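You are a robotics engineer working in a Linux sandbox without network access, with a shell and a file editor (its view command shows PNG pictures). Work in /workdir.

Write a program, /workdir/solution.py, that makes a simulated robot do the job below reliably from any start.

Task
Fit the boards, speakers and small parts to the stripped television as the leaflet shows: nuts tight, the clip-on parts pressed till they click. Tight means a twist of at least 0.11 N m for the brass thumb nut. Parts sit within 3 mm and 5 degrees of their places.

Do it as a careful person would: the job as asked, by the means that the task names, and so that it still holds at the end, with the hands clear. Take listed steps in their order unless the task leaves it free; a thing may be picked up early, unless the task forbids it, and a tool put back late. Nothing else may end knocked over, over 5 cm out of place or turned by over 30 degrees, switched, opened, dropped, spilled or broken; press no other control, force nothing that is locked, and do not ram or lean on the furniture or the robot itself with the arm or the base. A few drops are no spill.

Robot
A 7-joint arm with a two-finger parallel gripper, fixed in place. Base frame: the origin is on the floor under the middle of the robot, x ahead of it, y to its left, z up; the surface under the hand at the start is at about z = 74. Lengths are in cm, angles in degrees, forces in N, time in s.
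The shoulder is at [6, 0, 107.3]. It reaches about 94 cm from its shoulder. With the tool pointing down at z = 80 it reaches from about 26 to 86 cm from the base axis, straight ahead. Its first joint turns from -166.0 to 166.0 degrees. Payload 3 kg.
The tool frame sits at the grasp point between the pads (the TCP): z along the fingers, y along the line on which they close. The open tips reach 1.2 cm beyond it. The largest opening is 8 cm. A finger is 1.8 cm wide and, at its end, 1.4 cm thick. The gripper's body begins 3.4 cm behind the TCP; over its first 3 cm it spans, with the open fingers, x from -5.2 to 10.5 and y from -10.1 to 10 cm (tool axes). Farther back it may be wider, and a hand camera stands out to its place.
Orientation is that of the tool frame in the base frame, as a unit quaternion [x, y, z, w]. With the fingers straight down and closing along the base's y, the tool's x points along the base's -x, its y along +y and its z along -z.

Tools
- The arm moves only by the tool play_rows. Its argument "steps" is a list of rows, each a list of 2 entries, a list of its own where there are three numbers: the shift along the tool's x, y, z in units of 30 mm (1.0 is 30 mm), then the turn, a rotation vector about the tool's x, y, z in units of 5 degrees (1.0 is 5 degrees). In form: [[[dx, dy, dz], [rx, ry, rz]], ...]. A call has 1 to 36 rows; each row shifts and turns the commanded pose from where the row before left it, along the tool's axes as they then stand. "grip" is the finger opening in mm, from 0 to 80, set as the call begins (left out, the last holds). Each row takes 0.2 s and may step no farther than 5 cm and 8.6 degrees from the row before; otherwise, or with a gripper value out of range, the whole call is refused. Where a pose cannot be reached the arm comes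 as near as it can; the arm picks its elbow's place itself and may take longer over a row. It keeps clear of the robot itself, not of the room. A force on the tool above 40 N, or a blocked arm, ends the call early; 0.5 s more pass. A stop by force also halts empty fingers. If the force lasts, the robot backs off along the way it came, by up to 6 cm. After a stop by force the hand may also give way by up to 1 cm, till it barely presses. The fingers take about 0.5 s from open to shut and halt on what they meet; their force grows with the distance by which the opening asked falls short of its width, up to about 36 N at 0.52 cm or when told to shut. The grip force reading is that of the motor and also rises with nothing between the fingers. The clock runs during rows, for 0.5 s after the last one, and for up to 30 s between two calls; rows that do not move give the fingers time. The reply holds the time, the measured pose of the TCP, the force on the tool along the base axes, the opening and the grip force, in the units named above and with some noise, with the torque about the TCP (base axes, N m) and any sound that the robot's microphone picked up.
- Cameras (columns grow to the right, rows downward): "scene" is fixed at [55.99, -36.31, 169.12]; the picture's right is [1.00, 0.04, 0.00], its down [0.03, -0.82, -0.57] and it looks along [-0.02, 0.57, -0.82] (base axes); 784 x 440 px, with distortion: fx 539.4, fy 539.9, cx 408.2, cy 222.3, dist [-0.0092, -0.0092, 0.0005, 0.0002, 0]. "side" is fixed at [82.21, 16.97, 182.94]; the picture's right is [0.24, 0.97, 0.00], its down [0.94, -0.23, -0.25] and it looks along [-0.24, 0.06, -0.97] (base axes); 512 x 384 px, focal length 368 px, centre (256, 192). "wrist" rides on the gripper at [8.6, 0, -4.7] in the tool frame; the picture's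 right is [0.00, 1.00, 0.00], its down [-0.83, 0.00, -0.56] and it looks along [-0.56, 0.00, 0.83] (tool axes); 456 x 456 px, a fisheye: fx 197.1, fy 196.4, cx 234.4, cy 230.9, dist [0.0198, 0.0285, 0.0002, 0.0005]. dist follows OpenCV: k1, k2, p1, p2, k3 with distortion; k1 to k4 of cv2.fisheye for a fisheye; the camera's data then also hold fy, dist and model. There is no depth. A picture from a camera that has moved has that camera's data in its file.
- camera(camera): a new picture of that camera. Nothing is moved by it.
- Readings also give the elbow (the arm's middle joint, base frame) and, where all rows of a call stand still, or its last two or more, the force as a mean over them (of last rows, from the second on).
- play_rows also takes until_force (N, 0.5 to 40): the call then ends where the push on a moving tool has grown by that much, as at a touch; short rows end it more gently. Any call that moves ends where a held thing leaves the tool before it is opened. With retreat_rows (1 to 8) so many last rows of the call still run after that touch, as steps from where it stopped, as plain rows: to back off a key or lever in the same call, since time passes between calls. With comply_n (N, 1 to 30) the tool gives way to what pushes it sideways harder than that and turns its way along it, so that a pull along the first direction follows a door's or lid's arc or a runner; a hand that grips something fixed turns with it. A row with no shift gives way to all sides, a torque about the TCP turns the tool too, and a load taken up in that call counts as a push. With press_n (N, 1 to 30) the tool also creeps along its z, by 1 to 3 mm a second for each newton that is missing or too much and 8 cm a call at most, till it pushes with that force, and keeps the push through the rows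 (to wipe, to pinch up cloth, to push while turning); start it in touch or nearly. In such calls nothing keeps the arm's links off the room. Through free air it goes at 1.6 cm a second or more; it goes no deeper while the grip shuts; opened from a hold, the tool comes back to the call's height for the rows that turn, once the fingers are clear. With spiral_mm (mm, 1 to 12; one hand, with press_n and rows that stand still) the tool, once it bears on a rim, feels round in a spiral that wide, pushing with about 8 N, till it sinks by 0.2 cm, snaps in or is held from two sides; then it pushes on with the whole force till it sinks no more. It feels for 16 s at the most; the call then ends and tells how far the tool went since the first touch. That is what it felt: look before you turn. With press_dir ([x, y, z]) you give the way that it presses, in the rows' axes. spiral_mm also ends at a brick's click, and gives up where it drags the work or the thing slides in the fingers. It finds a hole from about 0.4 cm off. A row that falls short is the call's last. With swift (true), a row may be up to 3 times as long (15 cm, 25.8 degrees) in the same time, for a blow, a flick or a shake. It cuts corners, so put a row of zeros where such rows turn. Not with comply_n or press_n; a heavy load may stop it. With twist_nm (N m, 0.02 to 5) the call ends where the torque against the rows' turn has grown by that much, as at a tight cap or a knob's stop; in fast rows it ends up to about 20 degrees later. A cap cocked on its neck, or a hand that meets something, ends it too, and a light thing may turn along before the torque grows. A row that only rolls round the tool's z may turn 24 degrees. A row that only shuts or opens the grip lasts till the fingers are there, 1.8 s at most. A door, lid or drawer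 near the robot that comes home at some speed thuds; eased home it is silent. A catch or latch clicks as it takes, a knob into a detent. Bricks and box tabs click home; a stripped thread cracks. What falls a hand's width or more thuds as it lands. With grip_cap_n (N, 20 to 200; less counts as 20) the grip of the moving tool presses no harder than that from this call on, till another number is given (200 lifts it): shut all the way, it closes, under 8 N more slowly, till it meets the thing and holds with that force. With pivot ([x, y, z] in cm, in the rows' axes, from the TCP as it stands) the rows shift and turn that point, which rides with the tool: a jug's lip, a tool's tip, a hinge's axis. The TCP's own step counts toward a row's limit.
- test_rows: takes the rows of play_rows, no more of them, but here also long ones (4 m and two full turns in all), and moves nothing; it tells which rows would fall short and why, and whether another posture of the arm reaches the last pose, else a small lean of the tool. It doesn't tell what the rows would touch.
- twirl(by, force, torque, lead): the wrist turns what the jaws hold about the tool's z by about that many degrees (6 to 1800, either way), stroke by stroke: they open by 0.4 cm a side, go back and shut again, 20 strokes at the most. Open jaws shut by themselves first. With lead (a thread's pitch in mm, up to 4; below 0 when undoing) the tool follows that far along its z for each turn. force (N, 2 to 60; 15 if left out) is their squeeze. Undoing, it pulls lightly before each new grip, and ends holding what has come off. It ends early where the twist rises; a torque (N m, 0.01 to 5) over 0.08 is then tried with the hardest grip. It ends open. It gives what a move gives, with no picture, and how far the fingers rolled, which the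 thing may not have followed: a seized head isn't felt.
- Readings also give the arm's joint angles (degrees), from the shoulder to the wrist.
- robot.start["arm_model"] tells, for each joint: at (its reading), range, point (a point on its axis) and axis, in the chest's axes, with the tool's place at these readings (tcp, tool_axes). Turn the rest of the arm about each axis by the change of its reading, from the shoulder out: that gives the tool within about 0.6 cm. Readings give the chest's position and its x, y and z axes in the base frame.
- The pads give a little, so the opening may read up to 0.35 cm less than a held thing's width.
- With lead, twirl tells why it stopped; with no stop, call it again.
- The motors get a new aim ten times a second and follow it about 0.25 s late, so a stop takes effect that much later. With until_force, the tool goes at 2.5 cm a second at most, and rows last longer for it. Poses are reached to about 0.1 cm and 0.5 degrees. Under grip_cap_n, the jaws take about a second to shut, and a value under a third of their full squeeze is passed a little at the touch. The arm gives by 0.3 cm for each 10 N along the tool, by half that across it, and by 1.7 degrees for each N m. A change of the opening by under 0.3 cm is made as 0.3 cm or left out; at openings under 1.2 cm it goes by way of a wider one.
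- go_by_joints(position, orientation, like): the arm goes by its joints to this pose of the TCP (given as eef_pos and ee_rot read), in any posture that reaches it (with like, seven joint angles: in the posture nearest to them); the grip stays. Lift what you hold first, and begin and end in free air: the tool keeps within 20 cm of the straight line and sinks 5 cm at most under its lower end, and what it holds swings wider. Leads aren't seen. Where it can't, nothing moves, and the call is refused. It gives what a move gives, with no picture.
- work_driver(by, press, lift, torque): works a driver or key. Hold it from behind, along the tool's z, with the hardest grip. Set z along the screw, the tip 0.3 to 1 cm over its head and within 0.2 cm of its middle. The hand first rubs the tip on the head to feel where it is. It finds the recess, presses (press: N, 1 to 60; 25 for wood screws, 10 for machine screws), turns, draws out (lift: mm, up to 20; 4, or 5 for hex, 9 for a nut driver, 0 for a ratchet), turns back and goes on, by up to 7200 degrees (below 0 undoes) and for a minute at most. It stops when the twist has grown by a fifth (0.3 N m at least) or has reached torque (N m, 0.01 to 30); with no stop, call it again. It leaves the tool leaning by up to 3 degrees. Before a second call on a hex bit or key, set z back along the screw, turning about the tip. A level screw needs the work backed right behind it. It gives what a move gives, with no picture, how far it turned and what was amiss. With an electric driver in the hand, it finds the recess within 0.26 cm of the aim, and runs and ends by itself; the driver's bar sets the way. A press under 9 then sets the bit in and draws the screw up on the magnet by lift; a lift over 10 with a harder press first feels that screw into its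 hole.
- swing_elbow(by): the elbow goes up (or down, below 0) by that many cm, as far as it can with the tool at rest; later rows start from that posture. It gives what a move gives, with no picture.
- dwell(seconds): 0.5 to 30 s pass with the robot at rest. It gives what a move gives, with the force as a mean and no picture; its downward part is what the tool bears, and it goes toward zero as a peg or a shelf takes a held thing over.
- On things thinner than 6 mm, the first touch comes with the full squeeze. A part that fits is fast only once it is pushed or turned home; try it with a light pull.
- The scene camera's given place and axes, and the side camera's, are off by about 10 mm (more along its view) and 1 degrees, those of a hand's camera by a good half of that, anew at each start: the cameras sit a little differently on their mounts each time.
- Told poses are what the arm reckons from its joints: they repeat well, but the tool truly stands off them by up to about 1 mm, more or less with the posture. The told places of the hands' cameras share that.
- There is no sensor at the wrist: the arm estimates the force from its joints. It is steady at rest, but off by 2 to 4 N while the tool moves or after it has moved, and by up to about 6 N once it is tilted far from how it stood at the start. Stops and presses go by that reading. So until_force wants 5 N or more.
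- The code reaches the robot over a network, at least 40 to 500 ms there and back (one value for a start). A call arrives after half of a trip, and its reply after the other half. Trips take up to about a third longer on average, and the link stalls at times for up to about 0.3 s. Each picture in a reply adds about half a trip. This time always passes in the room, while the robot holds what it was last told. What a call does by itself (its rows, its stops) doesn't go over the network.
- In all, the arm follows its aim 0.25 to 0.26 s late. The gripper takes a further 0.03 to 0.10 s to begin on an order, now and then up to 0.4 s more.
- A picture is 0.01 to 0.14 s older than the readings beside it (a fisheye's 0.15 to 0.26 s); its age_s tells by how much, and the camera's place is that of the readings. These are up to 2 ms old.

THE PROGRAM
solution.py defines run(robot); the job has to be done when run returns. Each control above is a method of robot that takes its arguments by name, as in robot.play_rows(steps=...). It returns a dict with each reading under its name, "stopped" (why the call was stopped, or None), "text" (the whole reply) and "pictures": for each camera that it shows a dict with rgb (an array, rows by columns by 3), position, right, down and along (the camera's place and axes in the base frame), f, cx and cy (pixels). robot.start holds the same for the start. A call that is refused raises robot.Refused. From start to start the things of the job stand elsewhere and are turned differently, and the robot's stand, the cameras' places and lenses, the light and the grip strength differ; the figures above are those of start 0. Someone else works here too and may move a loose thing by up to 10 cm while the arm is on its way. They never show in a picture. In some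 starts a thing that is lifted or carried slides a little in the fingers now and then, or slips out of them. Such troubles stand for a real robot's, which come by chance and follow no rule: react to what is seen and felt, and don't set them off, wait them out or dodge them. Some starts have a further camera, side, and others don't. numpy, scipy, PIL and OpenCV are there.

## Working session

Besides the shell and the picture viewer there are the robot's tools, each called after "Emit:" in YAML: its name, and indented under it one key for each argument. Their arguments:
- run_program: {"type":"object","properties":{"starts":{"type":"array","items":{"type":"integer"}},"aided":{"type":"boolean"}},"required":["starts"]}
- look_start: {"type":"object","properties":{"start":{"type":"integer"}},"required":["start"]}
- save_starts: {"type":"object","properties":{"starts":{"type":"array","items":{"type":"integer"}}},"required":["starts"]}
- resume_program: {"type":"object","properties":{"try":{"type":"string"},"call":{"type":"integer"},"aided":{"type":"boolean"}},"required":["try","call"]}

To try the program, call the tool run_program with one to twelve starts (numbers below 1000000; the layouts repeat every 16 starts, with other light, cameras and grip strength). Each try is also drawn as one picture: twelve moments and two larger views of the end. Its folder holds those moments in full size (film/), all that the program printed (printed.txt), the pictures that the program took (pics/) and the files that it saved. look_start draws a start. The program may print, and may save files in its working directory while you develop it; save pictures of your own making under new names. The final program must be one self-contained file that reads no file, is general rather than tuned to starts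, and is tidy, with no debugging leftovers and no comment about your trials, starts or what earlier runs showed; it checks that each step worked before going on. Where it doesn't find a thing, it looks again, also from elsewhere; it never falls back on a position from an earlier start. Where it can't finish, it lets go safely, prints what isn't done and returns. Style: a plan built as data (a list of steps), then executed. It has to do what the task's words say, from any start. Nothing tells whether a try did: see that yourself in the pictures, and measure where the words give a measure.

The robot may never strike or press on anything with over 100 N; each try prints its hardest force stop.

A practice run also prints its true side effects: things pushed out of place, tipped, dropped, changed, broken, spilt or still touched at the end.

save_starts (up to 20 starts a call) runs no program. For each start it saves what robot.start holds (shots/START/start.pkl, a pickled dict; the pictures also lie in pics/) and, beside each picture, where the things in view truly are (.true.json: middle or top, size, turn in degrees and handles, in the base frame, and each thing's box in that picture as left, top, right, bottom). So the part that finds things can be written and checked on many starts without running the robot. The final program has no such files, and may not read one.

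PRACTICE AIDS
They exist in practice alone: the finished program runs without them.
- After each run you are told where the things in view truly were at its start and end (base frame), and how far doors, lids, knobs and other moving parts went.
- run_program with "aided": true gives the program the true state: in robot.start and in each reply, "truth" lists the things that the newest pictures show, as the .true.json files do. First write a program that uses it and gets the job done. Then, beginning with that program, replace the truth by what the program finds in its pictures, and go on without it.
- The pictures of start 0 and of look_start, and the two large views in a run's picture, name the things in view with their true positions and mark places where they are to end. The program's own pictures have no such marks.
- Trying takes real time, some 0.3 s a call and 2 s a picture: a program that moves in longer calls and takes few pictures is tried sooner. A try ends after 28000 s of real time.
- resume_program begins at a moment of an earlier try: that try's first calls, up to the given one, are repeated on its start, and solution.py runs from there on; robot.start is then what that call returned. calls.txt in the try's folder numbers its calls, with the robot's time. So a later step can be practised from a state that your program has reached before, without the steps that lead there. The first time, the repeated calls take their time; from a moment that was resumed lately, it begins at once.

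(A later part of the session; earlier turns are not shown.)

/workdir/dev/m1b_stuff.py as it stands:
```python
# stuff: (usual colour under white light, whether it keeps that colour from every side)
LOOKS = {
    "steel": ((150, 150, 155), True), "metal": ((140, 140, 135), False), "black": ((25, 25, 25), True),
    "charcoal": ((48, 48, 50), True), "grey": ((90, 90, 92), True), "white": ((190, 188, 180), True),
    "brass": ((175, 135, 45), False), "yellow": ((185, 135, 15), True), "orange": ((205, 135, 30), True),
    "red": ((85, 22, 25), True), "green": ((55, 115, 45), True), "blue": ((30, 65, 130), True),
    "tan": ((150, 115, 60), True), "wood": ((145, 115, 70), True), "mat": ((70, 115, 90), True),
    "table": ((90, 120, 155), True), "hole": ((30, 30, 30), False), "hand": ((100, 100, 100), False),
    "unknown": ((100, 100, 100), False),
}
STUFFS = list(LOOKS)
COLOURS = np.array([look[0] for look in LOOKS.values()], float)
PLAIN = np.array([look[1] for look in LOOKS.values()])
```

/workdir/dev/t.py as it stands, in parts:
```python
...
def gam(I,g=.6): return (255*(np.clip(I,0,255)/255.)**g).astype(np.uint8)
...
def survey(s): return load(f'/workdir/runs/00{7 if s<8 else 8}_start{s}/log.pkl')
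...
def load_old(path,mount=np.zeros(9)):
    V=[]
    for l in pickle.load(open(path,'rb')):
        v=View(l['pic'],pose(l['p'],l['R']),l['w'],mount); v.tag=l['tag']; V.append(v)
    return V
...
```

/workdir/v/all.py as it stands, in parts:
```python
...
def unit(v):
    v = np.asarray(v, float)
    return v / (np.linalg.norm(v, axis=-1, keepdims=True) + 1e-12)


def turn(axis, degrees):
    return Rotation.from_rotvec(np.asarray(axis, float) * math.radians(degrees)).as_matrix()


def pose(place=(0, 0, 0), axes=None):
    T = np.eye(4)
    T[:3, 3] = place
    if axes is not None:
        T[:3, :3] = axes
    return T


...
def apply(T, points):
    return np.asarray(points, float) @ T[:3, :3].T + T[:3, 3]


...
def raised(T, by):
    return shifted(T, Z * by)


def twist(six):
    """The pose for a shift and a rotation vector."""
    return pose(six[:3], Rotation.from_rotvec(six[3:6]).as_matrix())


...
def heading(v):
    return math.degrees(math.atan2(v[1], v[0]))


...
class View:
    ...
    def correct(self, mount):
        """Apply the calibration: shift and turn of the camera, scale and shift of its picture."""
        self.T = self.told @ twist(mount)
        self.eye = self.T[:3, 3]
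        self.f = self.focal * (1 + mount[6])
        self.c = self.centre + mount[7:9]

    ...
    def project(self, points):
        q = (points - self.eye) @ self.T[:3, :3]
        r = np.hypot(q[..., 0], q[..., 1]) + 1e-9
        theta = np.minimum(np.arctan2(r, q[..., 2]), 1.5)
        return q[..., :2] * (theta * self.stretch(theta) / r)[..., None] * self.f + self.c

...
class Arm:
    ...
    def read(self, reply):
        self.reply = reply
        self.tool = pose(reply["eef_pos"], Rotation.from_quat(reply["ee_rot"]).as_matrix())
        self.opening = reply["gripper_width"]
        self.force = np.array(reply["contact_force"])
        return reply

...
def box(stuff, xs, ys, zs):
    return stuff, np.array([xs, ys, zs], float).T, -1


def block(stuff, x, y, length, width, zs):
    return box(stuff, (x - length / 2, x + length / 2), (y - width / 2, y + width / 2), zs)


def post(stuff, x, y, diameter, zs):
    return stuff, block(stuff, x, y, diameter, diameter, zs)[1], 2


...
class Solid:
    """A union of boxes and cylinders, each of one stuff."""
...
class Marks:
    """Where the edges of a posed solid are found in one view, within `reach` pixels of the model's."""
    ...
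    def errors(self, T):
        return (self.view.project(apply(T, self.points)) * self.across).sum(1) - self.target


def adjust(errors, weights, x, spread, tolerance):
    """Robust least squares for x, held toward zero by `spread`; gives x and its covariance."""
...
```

View /workdir/v/a.png

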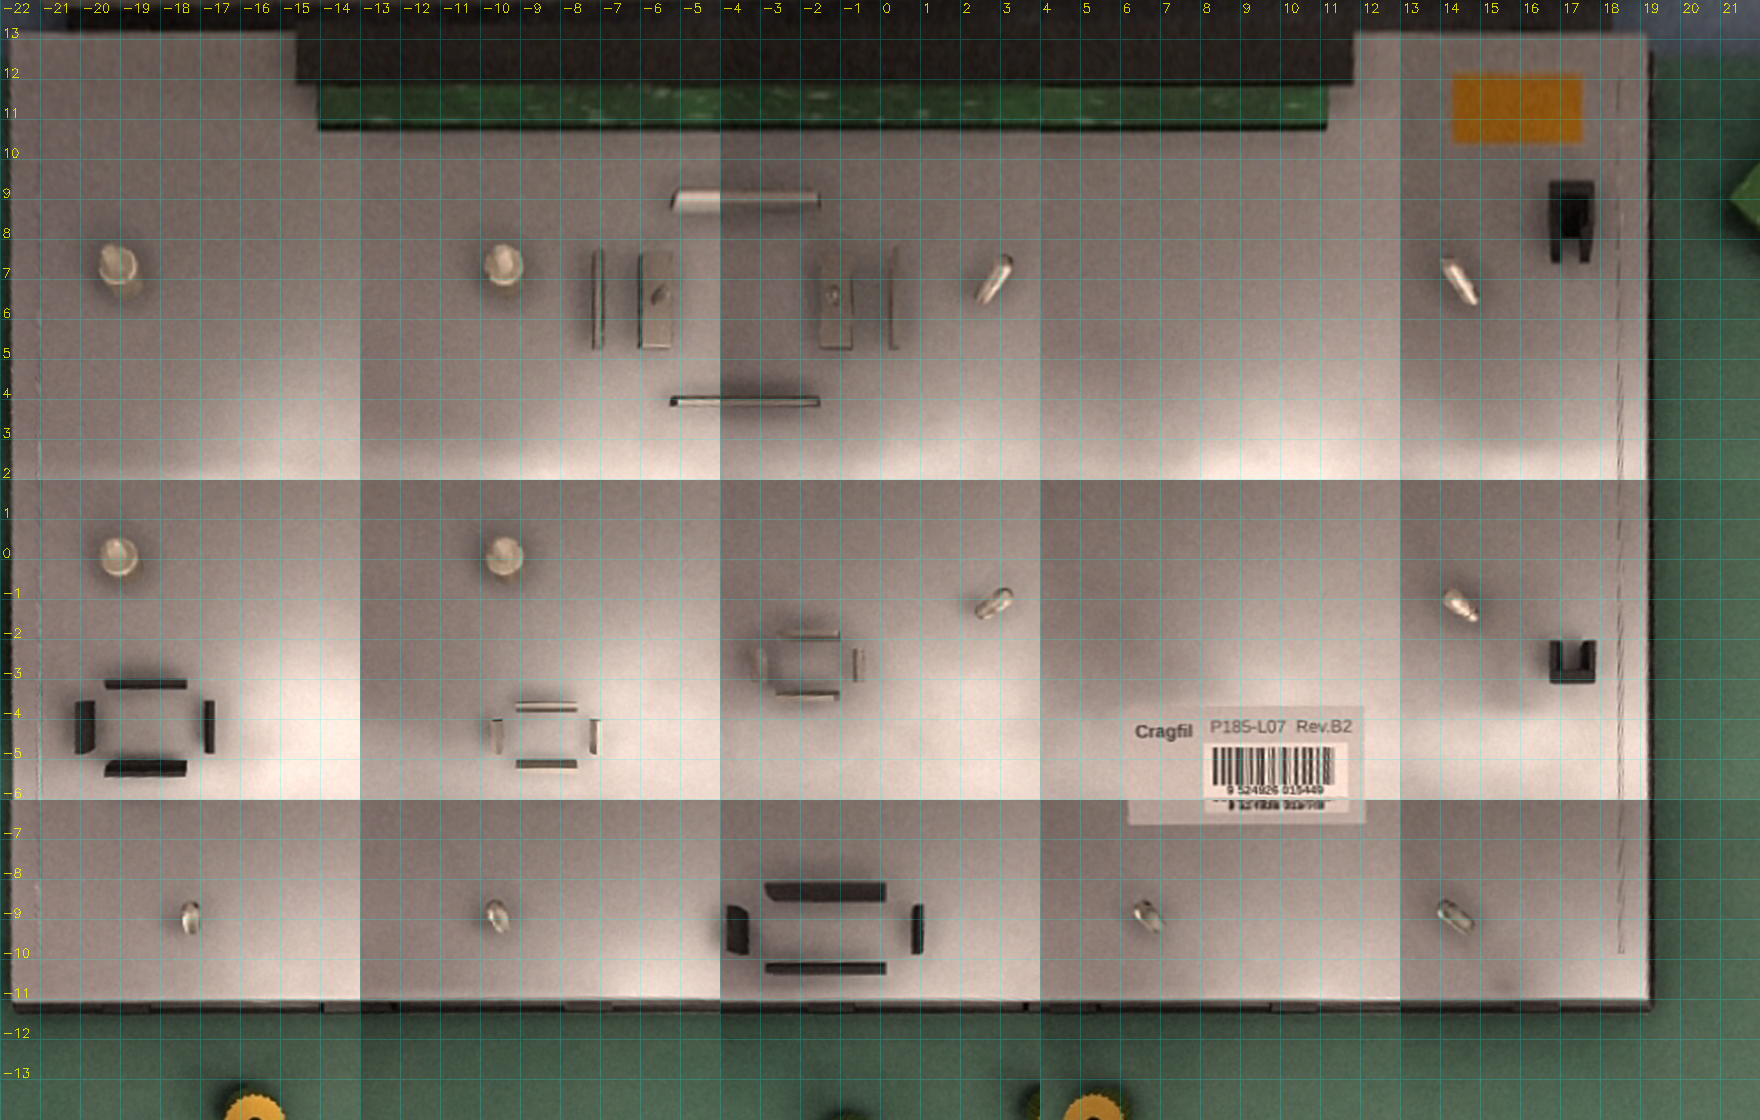

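```bash
cd /workdir; cat > dev/m2b_models.py <<'E'
# ---------------------------------------------------------------- the chassis and the bench

def pocket(stuff, x, y, length, width, height, wall=0.2):
    """Four low walls with open corners round a place of the given inner size."""
    return ([block(stuff, x, y + s * (width + wall) / 2, length * 0.7, wall, (0, height)) for s in (-1, 1)]
            + [block(stuff, x + s * (length + wall) / 2, y, wall, width * 0.7, (0, height)) for s in (-1, 1)])


STUDS = [(x, y) for x in (4.0, 16.0) for y in (5.8, -2.2)]
CHASSIS = Solid(
    [block("steel", 0, 0, 41.0, 24.4, (-0.5, 0)),
     box("orange", (15.7, 19.0), (9.7, 11.5), (-0.1, 0.02)),
     box("green", (-12.7, 12.7), (10.1, 11.2), (0, 0.15)),
     box("charcoal", (-13.3, 13.3), (11.2, 13.5), (0, 0.2)),
     box("label", (7.6, 13.7), (-7.4, -4.7), (-0.1, 0.02))]
    + pocket("black", 0.3, -10.2, 4.3, 1.7, 0.6) + pocket("black", -17, -5.2, 2.9, 1.9, 0.6)
    + pocket("metal", -7, -5.4, 2.3, 1.3, 0.4) + pocket("metal", -0.4, -3.6, 2.3, 1.3, 0.4)
    + [box("metal", (-3.8, -0.2), (2.9, 3.1), (0, 0.4)), box("metal", (-3.8, -0.2), (8.0, 8.2), (0, 0.4)),
       box("metal", (-5.8, -5.6), (4.4, 6.8), (0, 0.4)), box("metal", (1.6, 1.8), (4.4, 6.8), (0, 0.4))]
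    + [block("metal", x, 5.6, 0.8, 2.4, (0, 0.4)) for x in (-4.1, 0.1)]
    + [post("metal", x, 5.6, 0.3, (0.4, 0.9)) for x in (-4.1, 0.1)]
    + [post("metal", x, y, 0.4, (0, 2.0)) for x, y in STUDS]
    + [post("metal", x, -10, 0.4, (0, 1.6)) for x in (-16, -8, 8, 16)]
    + [p for x in (-17.3, -7.7) for y in (-1.0, 6.2) for p in (post("white", x, y, 0.85, (0, 1.0)), post("white", x, y, 0.35, (1.0, 1.6)))]
    + [p for y, s in ((-3.4, -1), (7.0, 1)) for p in (block("black", 18.7, y + s * 0.35, 0.9, 0.3, (0, 2)), block("black", 18.38, y - s * 0.15, 0.25, 0.7, (0, 2)), block("black", 19.02, y - s * 0.15, 0.25, 0.7, (0, 2)))]
    + [block("black", 0, 0, 41.4, 24.8, (-1.6, -0.5))])


E
sed -i 's/"unknown": ((100/"label": ((185, 185, 185), False), "unknown": ((100/' dev/m1b_stuff.py
cat >> dev/t.py <<'E'
def crop(v,P,half,n=300):
    z=unit(P-v.eye); x=np.cross(z,Z); x=unit(x) if np.linalg.norm(x)>.25 else unit(-v.T[:3,0]-z*(-v.T[:3,0]@z)); y=np.cross(z,x)
    g=np.linspace(-half,half,n); Q=P+g[None,:,None]*x+g[:,None,None]*y
    img=gam(cv2.remap(v.rgb,v.project(Q).astype(np.float32),None,cv2.INTER_CUBIC)); d=np.linalg.norm(P-v.eye)
    def to(W):
        r=W-v.eye; k=d/(r@z); return np.stack([(r@x)*k,(r@y)*k],-1)/half*(n-1)/2+(n-1)/2
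    return img,to
def overlay(v,solid,T,P=None,half=None,n=300,others=(),col=(255,0,255)):
    P=apply(T,(solid.low+solid.high)/2) if P is None else P
    half=half or np.linalg.norm(solid.high-solid.low)/2*1.05
    img,to=crop(v,P,half,n); m=Marks(v,solid,T,list(others),2,spacing=1.5)
    for q in to(apply(T,m.points)): cv2.circle(img,(int(q[0]*16),int(q[1]*16)),9,col,-1,cv2.LINE_AA,4)
    return img
def fit_dims(solid,items,reach=2.0,tol=.5,sig=.15):
    "items: (view,T,others). refits the ends of each piece"
    n=len(solid.pieces); H=np.zeros((n,6,6)); Ms=[]
    for v,T,o in items:
        m=Marks(v,solid,T,o,reach)
        if not len(m.points): continue
        W=apply(T,m.points); G=np.stack([((v.project(W+.001*T[:3,a])-v.project(W))*m.across).sum(1)/.001 for a in range(3)],1)
        t=(m.points-solid.mid[m.piece])/solid.half[m.piece]
        Ms.append((m.piece,np.hstack([G,G*t]),m.errors(T),m.weight))
    pc,J,e,w=(np.concatenate(a) for a in zip(*Ms)); out=[]
    for k,p in enumerate(solid.pieces):
        s=pc==k; B=np.eye(6)
        if p[2]>=0:
            a,b=[i+3 for i in range(3) if i!=p[2]]; B[b,a]=1; B=np.delete(B,b,1)
        Jk=J[s]@B; x=np.zeros(B.shape[1])
        for _ in range(8):
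            r=e[s]+Jk@x; ww=w[s]/(1+(r/tol)**2)**2
            x=x-np.linalg.solve(Jk.T@(Jk*ww[:,None])+np.eye(len(x))/sig**2,Jk.T@(ww*r)+x/sig**2)
        x=B@x; mid=solid.mid[k]+x[:3]; half=np.maximum(solid.half[k]+x[3:],.005)
        out.append((p[0],np.array([mid-half,mid+half]),p[2]))
    return Solid(out)
def dump(solid):
    for k,p in enumerate(solid.pieces):
        m,h=solid.mid[k],solid.half[k]
        print(f"{k:2d} {p[0]:8s}{'BOX' if p[2]<0 else 'cyl'} c({m[0]:.2f},{m[1]:.2f}) s({2*h[0]:.2f},{2*h[1]:.2f}) z({m[2]-h[2]:.2f},{m[2]+h[2]:.2f})")
def calib_dev(V,solid,T,mount,reaches=(10,6,3,2),intr=1):
    sp=np.array([.6,.6,.6,.012,.012,.012,.004*intr+1e-6,1.5*intr+1e-4,1.5*intr+1e-4, 2,2,.5,.002,.002,.05]); x=np.r_[mount,np.zeros(6)]
    for reach in reaches:
        for v in V: v.correct(x[:9])
        M=[Marks(v,solid,T@twist(x[9:]),[],reach,spacing=3) for v in V]
        def err(x):
            for v in V: v.correct(x[:9])
            Tx=T@twist(x[9:]); return np.concatenate([m.errors(Tx) for m in M])
        w=np.concatenate([m.weight for m in M]); x,cov=adjust(err,w,x,sp,reach/3)
    e=err(x); return x[:9],T@twist(x[9:]),np.median(abs(e[w>.5]))
E
cat > dev/f_tv.py <<'E'
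exec(open('/workdir/dev/t.py').read())
sets=[]
V=load_old('runs/006_start0/log.pkl')[:24]
sets.append([V,pose((58.2,32.5,76.5),turn(Z,-45))@pose((-1.5,.9,0)),np.array([-0.22, -0.3,  0.19,  0.0009,  0.0014, -0.004,0,0,0])])
for s in (1,3,5,8,10,13):
    D,V=survey(s); sets.append([V[2:5]+V[6:],raised(D['TV'],-.3),np.zeros(9)])
S=CHASSIS
for it in range(4):
    t=time.time()
    for q in sets:
        q[2],q[1],e=calib_dev(q[0],S,q[1],q[2],(20,12,8,5,3,2) if it==0 else (2,))
        if it in (0,3): print(q[2],q[1][:3,3],round(heading(q[1][:3,0]),2),q[1][2,:2],round(e,2))
    items=[(v,q[1],[]) for q in sets for v in q[0] if v.eye[2]<90]
    S=fit_dims(S,items,reach=(4,3,2,2)[it],tol=(1.5,1,.6,.6)[it]); print(time.time()-t)
dump(S); pickle.dump((S.pieces,[q[1:] for q in sets]),open('v/tv.pkl','wb'))
E
python3 dev/f_tv.py
```

```text
[-0.177 -0.25   0.094  0.006  0.002 -0.003  0.004  0.488 -0.824] [57.949 34.184 76.386] -45.02 [ 0.001 -0.004] 0.6
[-0.222  0.219 -1.201 -0.006  0.     0.004  0.007 -1.616  0.373] [59.892  3.083 76.299] -90.02 [ 0.001 -0.001] 0.56
[-0.297  0.193 -1.149 -0.009  0.    -0.001  0.007 -1.523 -0.137] [50.718 41.136 76.346] -45.02 [0. 0.] 0.57
[ 0.221  0.197 -0.15  -0.001  0.005  0.001  0.007 -1.701 -0.135] [50.896 40.974 76.267] -44.97 [-0.    -0.001] 0.52
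[ 0.104  0.181 -0.791  0.005  0.004  0.004  0.008 -0.958 -1.184] [47.395 30.368 76.254] -45.01 [-0.001 -0.002] 0.57
[ 0.268  0.461 -0.609  0.005 -0.007 -0.004  0.007 -1.224 -0.193] [43.64  33.994 76.328] -44.97 [ 0.001 -0.002] 0.55
[-0.332 -0.176  0.411  0.004  0.002 -0.002  0.007 -1.646 -0.002] [54.334 30.521 76.347] -44.78 [-0.001 -0.003] 0.57
32.54909420013428
6.3379065990448
6.4213762283325195
[-0.255 -0.137  0.313  0.004 -0.003 -0.003 -0.004 -0.93   0.217] [58.065 34.281 76.274] -44.98 [-0.001  0.001] 0.32
[-0.18   0.205 -0.929 -0.002  0.001  0.004  0.003 -1.132 -0.596] [60.002  3.044 76.174] -90.03 [-0. -0.] 0.26
[-0.287  0.14  -0.873 -0.006  0.001 -0.001  0.002 -1.268 -0.928] [50.808 41.175 76.189] -45.01 [0.    0.002] 0.27
[ 0.262  0.215  0.081  0.001  0.007  0.001  0.003 -1.022 -0.647] [50.987 41.041 76.135] -44.96 [-0.     0.001] 0.25
[ 0.111  0.145 -0.557  0.004  0.003  0.004  0.004 -0.978 -1.273] [47.475 30.401 76.132] -45.0 [-0.  0.] 0.28
[ 0.243  0.464 -0.331  0.009 -0.009 -0.004  0.003 -1.682 -1.008] [43.759 34.041 76.183] -44.99 [-0.    -0.001] 0.29
[-0.344 -0.125  0.6    0.006  0.001 -0.001  0.003 -1.87  -0.569] [54.45  30.606 76.223] -44.95 [-0.     0.001] 0.28
6.1775853633880615
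 0 steel   BOX c(0.05,0.22) s(41.29,24.82) z(0.04,0.07)
 1 orange  BOX c(17.32,10.72) s(3.43,1.80) z(0.01,0.06)
 2 green   BOX c(0.03,10.84) s(25.25,1.66) z(0.10,0.11)
 3 charcoalBOX c(0.04,12.24) s(26.48,2.58) z(0.33,0.34)
 4 label   BOX c(10.56,-6.19) s(6.23,2.74) z(0.12,0.13)
 5 black   BOX c(0.09,-11.26) s(3.40,0.26) z(-0.33,0.50)
 6 black   BOX c(0.17,-9.43) s(3.25,0.23) z(0.10,0.91)
 7 black   BOX c(-2.15,-10.36) s(0.16,1.02) z(0.17,0.71)
 8 black   BOX c(2.40,-10.37) s(0.75,1.06) z(0.28,0.58)
 9 black   BOX c(-17.00,-6.30) s(2.02,0.40) z(0.23,0.65)
10 black   BOX c(-16.96,-4.26) s(1.90,0.27) z(0.25,0.88)
11 black   BOX c(-18.56,-5.25) s(0.33,1.36) z(0.13,0.77)
12 black   BOX c(-15.40,-5.25) s(0.22,1.37) z(0.10,0.79)
13 metal   BOX c(-6.97,-6.29) s(1.51,0.11) z(0.04,0.54)
14 metal   BOX c(-7.16,-4.72) s(1.24,0.20) z(0.35,0.37)
15 metal   BOX c(-8.20,-5.56) s(0.07,0.79) z(0.09,0.40)
16 metal   BOX c(-5.73,-5.55) s(0.10,0.95) z(0.07,0.53)
17 metal   BOX c(-0.42,-4.40) s(1.37,0.01) z(-0.14,0.40)
18 metal   BOX c(-0.63,-2.98) s(1.47,0.14) z(0.36,0.37)
19 metal   BOX c(-1.69,-3.74) s(0.01,0.84) z(0.04,0.41)
20 metal   BOX c(0.81,-3.72) s(0.01,0.92) z(0.01,0.50)
21 metal   BOX c(-1.95,2.89) s(3.58,0.11) z(0.06,0.65)
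22 metal   BOX c(-1.97,8.03) s(3.50,0.29) z(0.11,0.55)
23 metal   BOX c(-5.64,5.53) s(0.03,2.41) z(0.04,0.49)
24 metal   BOX c(1.67,5.54) s(0.01,2.42) z(0.01,0.50)
25 metal   BOX c(-4.17,5.43) s(0.79,2.31) z(0.13,0.49)
26 metal   BOX c(0.21,5.47) s(0.79,2.34) z(0.13,0.48)
27 metal   cyl c(-4.17,5.59) s(0.15,0.15) z(0.20,0.91)
28 metal   cyl c(0.20,5.54) s(0.03,0.03) z(0.22,0.93)
29 metal   cyl c(4.00,5.67) s(0.07,0.07) z(0.04,2.01)
30 metal   cyl c(3.91,-2.33) s(0.14,0.14) z(0.06,1.95)
31 metal   cyl c(16.07,5.61) s(0.26,0.26) z(0.15,2.10)
32 metal   cyl c(16.05,-2.34) s(0.17,0.17) z(0.01,2.05)
33 metal   cyl c(-15.99,-9.93) s(0.25,0.25) z(0.09,1.57)
34 metal   cyl c(-8.21,-10.06) s(0.34,0.34) z(-0.02,1.72)
35 metal   cyl c(7.99,-9.94) s(0.27,0.27) z(0.06,1.44)
36 metal   cyl c(15.91,-10.13) s(0.25,0.25) z(0.04,1.82)
37 white   cyl c(-17.56,-1.14) s(0.84,0.84) z(0.06,0.98)
38 white   cyl c(-17.28,-1.01) s(0.18,0.18) z(0.87,1.62)
39 white   cyl c(-17.56,6.04) s(0.89,0.89) z(0.12,1.03)
40 white   cyl c(-17.40,6.07) s(0.02,0.02) z(0.91,1.89)
41 white   cyl c(-7.94,-1.20) s(0.88,0.88) z(0.15,1.07)
42 white   cyl c(-7.80,-1.04) s(0.18,0.18) z(0.96,1.76)
43 white   cyl c(-7.96,6.04) s(0.87,0.87) z(0.13,1.04)
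44 white   cyl c(-7.79,6.11) s(0.01,0.01) z(0.91,1.85)
45 black   BOX c(18.65,-3.88) s(0.96,0.70) z(0.17,1.95)
46 black   BOX c(18.17,-3.54) s(0.01,0.46) z(0.15,2.02)
47 black   BOX c(18.98,-3.19) s(0.27,0.31) z(0.17,1.93)
48 black   BOX c(18.68,7.39) s(0.92,0.28) z(0.09,1.86)
49 black   BOX c(18.27,6.92) s(0.24,0.85) z(0.18,2.15)
50 black   BOX c(19.14,7.07) s(0.01,0.96) z(-0.03,1.85)
51 black   BOX c(0.01,0.02) s(41.55,24.79) z(-1.61,-0.39)
```

```bash
cd /workdir; ls; ls dev; wc -l dev/*.py; cat dev/m0_core.py dev/m1_arm.py
```

```text
dev
pics
runs
shots
solution.py
start0
v
ba.py
base.py
e1.py
e2.py
e3.py
e4.py
e5.py
f_tv.py
m0_core.py
m1_arm.py
m1b_stuff.py
m2_solid.py
m2b_models.py
m3_find.py
show.py
t.py
x_rec.py
   44 dev/ba.py
   79 dev/base.py
   20 dev/e1.py
   29 dev/e2.py
   16 dev/e3.py
   40 dev/e4.py
   26 dev/e5.py
   15 dev/f_tv.py
  141 dev/m0_core.py
   84 dev/m1_arm.py
   15 dev/m1b_stuff.py
  182 dev/m2_solid.py
   28 dev/m2b_models.py
   24 dev/m3_find.py
   15 dev/show.py
   81 dev/t.py
   17 dev/x_rec.py
  856 total
"""Refit the stripped television as its leaflet shows.

Everything is found with the wrist camera by fitting simple solid models to its pictures.
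Lengths are in cm and poses are 4 x 4 matrices in the robot's base frame unless said otherwise.
"""
import itertools
import math

import cv2
import numpy as np
from scipy.spatial.transform import Rotation

X, Y, Z = np.eye(3)


class Trouble(Exception):
    """A step did not come off; the message says how."""


# ---------------------------------------------------------------- geometry

def unit(v):
    v = np.asarray(v, float)
    return v / (np.linalg.norm(v, axis=-1, keepdims=True) + 1e-12)


def turn(axis, degrees):
    return Rotation.from_rotvec(np.asarray(axis, float) * math.radians(degrees)).as_matrix()


def pose(place=(0, 0, 0), axes=None):
    T = np.eye(4)
    T[:3, 3] = place
    if axes is not None:
        T[:3, :3] = axes
    return T


def inverse(T):
    return pose(-T[:3, :3].T @ T[:3, 3], T[:3, :3].T)


def apply(T, points):
    return np.asarray(points, float) @ T[:3, :3].T + T[:3, 3]


def shifted(T, by):
    return pose(T[:3, 3] + by, T[:3, :3])


def raised(T, by):
    return shifted(T, Z * by)


def twist(six):
    """The pose for a shift and a rotation vector."""
    return pose(six[:3], Rotation.from_rotvec(six[3:6]).as_matrix())


def gap(A, B):
    """Distance and angle (degrees) between two poses."""
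    cosine = (np.trace(A[:3, :3].T @ B[:3, :3]) - 1) / 2
    return np.linalg.norm(A[:3, 3] - B[:3, 3]), math.degrees(math.acos(np.clip(cosine, -1, 1)))


def angle(a, b):
    return math.degrees(math.acos(np.clip(unit(a) @ unit(b), -1, 1)))


def swing(a, b):
    """The smallest rotation that takes direction a to direction b, as a rotation vector."""
    return unit(np.cross(a, b)) * math.radians(angle(a, b))


def heading(v):
    return math.degrees(math.atan2(v[1], v[0]))


def downward(yaw):
    """Axes of the tool pointing down with its x (the camera's side) along a heading."""
    return turn(Z, yaw) @ np.diag([1.0, -1.0, -1.0])


# ---------------------------------------------------------------- pictures

class View:
    """A picture of the wrist camera. `told` is its told pose, `tool` the TCP's pose then."""

    def __init__(self, picture, tool, opening, mount):
        self.rgb = np.asarray(picture["rgb"])
        u, _, vt = np.linalg.svd(np.array([picture[k] for k in ("right", "down", "along")]).T)
        self.told = pose(picture["position"], u @ vt)
        self.tool, self.opening = tool, opening
        self.focal = np.array([picture["f"], picture.get("fy", picture["f"])])
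        self.centre = np.array([picture["cx"], picture["cy"]])
        self.bend = np.array(picture.get("dist", (0, 0, 0, 0)), float)[:4]
        self.correct(mount)

    def correct(self, mount):
        """Apply the calibration: shift and turn of the camera, scale and shift of its picture."""
        self.T = self.told @ twist(mount)
        self.eye = self.T[:3, 3]
        self.f = self.focal * (1 + mount[6])
        self.c = self.centre + mount[7:9]

    def stretch(self, theta):
        t2, k = theta * theta, self.bend
        return 1 + t2 * (k[0] + t2 * (k[1] + t2 * (k[2] + t2 * k[3])))

    def project(self, points):
        q = (points - self.eye) @ self.T[:3, :3]
        r = np.hypot(q[..., 0], q[..., 1]) + 1e-9
        theta = np.minimum(np.arctan2(r, q[..., 2]), 1.5)
        return q[..., :2] * (theta * self.stretch(theta) / r)[..., None] * self.f + self.c

    def rays(self, pixels):
        m = (np.asarray(pixels, float) - self.c) / self.f
        bent = np.hypot(m[..., 0], m[..., 1]) + 1e-9
        theta = bent
        for _ in range(10):
            theta = bent / self.stretch(theta)
        q = np.concatenate([m * (np.sin(theta) / bent)[..., None], np.cos(theta)[..., None]], -1)
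        return q @ self.T[:3, :3].T


def sample(image, pixels):
    """Bilinear lookup of an image at an array of pixel positions."""
    flat = np.asarray(pixels, np.float32).reshape(-1, 2)
    count, width = len(flat), 512
    padded = np.zeros((count // width + 1, width, 2), np.float32)
    padded.reshape(-1, 2)[:count] = flat
    out = cv2.remap(image, padded, None, cv2.INTER_LINEAR)
    return out.reshape(-1, *image.shape[2:])[:count].reshape(*pixels.shape[:-1], *image.shape[2:])


def plane_grid(T, x0, x1, y0, y1, step):
    """Points of a regular grid on the xy plane of T; rows run along y."""
    xs, ys = np.meshgrid(np.arange(x0, x1, step), np.arange(y0, y1, step))
    return apply(T, np.stack([xs, ys, np.zeros_like(xs)], -1))


# ---------------------------------------------------------------- the arm

STILL = [[0, 0, 0], [0, 0, 0]]
ROLL_RANGE = (72.0, 378.0)   # headings of the tool's x, counted from straight outward, that joint 7 allows


class Arm:
    """Moves the tool through poses and keeps the latest readings."""

    def __init__(self, robot):
        self.robot = robot
        model = robot.start["arm_model"]
        self.shoulder = np.array(robot.start["chest position"]) + model["point"][1]
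        self.mount = np.zeros(9)
        self.read(robot.start)
        self.aim = self.tool.copy()

    def read(self, reply):
        self.reply = reply
        self.tool = pose(reply["eef_pos"], Rotation.from_quat(reply["ee_rot"]).as_matrix())
        self.opening = reply["gripper_width"]
        self.force = np.array(reply["contact_force"])
        return reply

    def split(self, T):
        """A pose as place, lean from straight down, and roll counted from straight outward."""
        lean = swing(-Z, T[:3, 2])
        x = Rotation.from_rotvec(-lean).apply(T[:3, 0])
        roll = (heading(x) - heading(T[:3, 3] - self.shoulder) - 45) % 360 + 45
        return np.concatenate([T[:3, 3], lean, [roll]])

    def join(self, s):
        yaw = s[6] + heading(s[:3] - self.shoulder)
        return pose(s[:3], Rotation.from_rotvec(s[3:6]).as_matrix() @ downward(yaw))

    def between(self, A, B, step, degrees, eased=False):
        """Poses along the straight way from A to B, rolling the way that joint 7 allows."""
        a, b = self.split(A), self.split(B)
        if gap(A, B)[1] < 25:
            b[6] = a[6] + (b[6] - a[6] + 180) % 360 - 180
        ends = [self.join(a + (b - a) * t) for t in np.linspace(0, 1, 5)]
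        swept = 4 * max(gap(P, Q)[1] for P, Q in zip(ends, ends[1:]))
        count = max(gap(A, B)[0] / step, swept / degrees) * (1.5 if eased else 1)
        shares = np.linspace(0, 1, max(1, math.ceil(count)) + 1)[1:]
        if eased:
            shares = shares * shares * (3 - 2 * shares)
        return [self.join(a + (b - a) * t) for t in shares]

    def rows(self, poses, step, degrees, eased=False, pause=0):
        rows, last = [], self.aim
        for goal in poses:
            rows += [STILL] * (pause if rows else 0)
            for T in self.between(last, goal, step, degrees, eased):
                D = inverse(last) @ T
                spin = Rotation.from_matrix(D[:3, :3]).as_rotvec(degrees=True)
                rows.append([(D[:3, 3] / 3).tolist(), (spin / 5).tolist()])
                last = T
        return rows

    def can(self, *poses):
        """Whether the arm gets through these poses from where it is."""
        rows = self.rows(poses, 14, 28)
        return len(rows) <= 36 and "would fall short" not in self.robot.test_rows(steps=rows)

    def go(self, *poses, step=4.5, degrees=8.0, eased=False, rest=0, **options):
        """Move through poses; False if the move was stopped or fell short."""
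        rows = self.rows(poses, step, degrees, eased, pause=1) + [STILL] * rest
        for at in range(0, len(rows), 36):
            reply = self.read(self.robot.play_rows(steps=rows[at:at + 36], **options))
            if reply["stopped"]:
                break
        distance, off = gap(self.tool, poses[-1]) if poses else (0, 0)
        if reply["stopped"] or distance > 0.8 or off > 3:
            self.aim = self.tool.copy()
            return False
        if poses:
            self.aim = poses[-1].copy()
        return True

    def look(self):
        picture = self.robot.camera(camera="wrist")["pictures"]["wrist"]
        return View(picture, self.tool.copy(), self.opening, self.mount)
```

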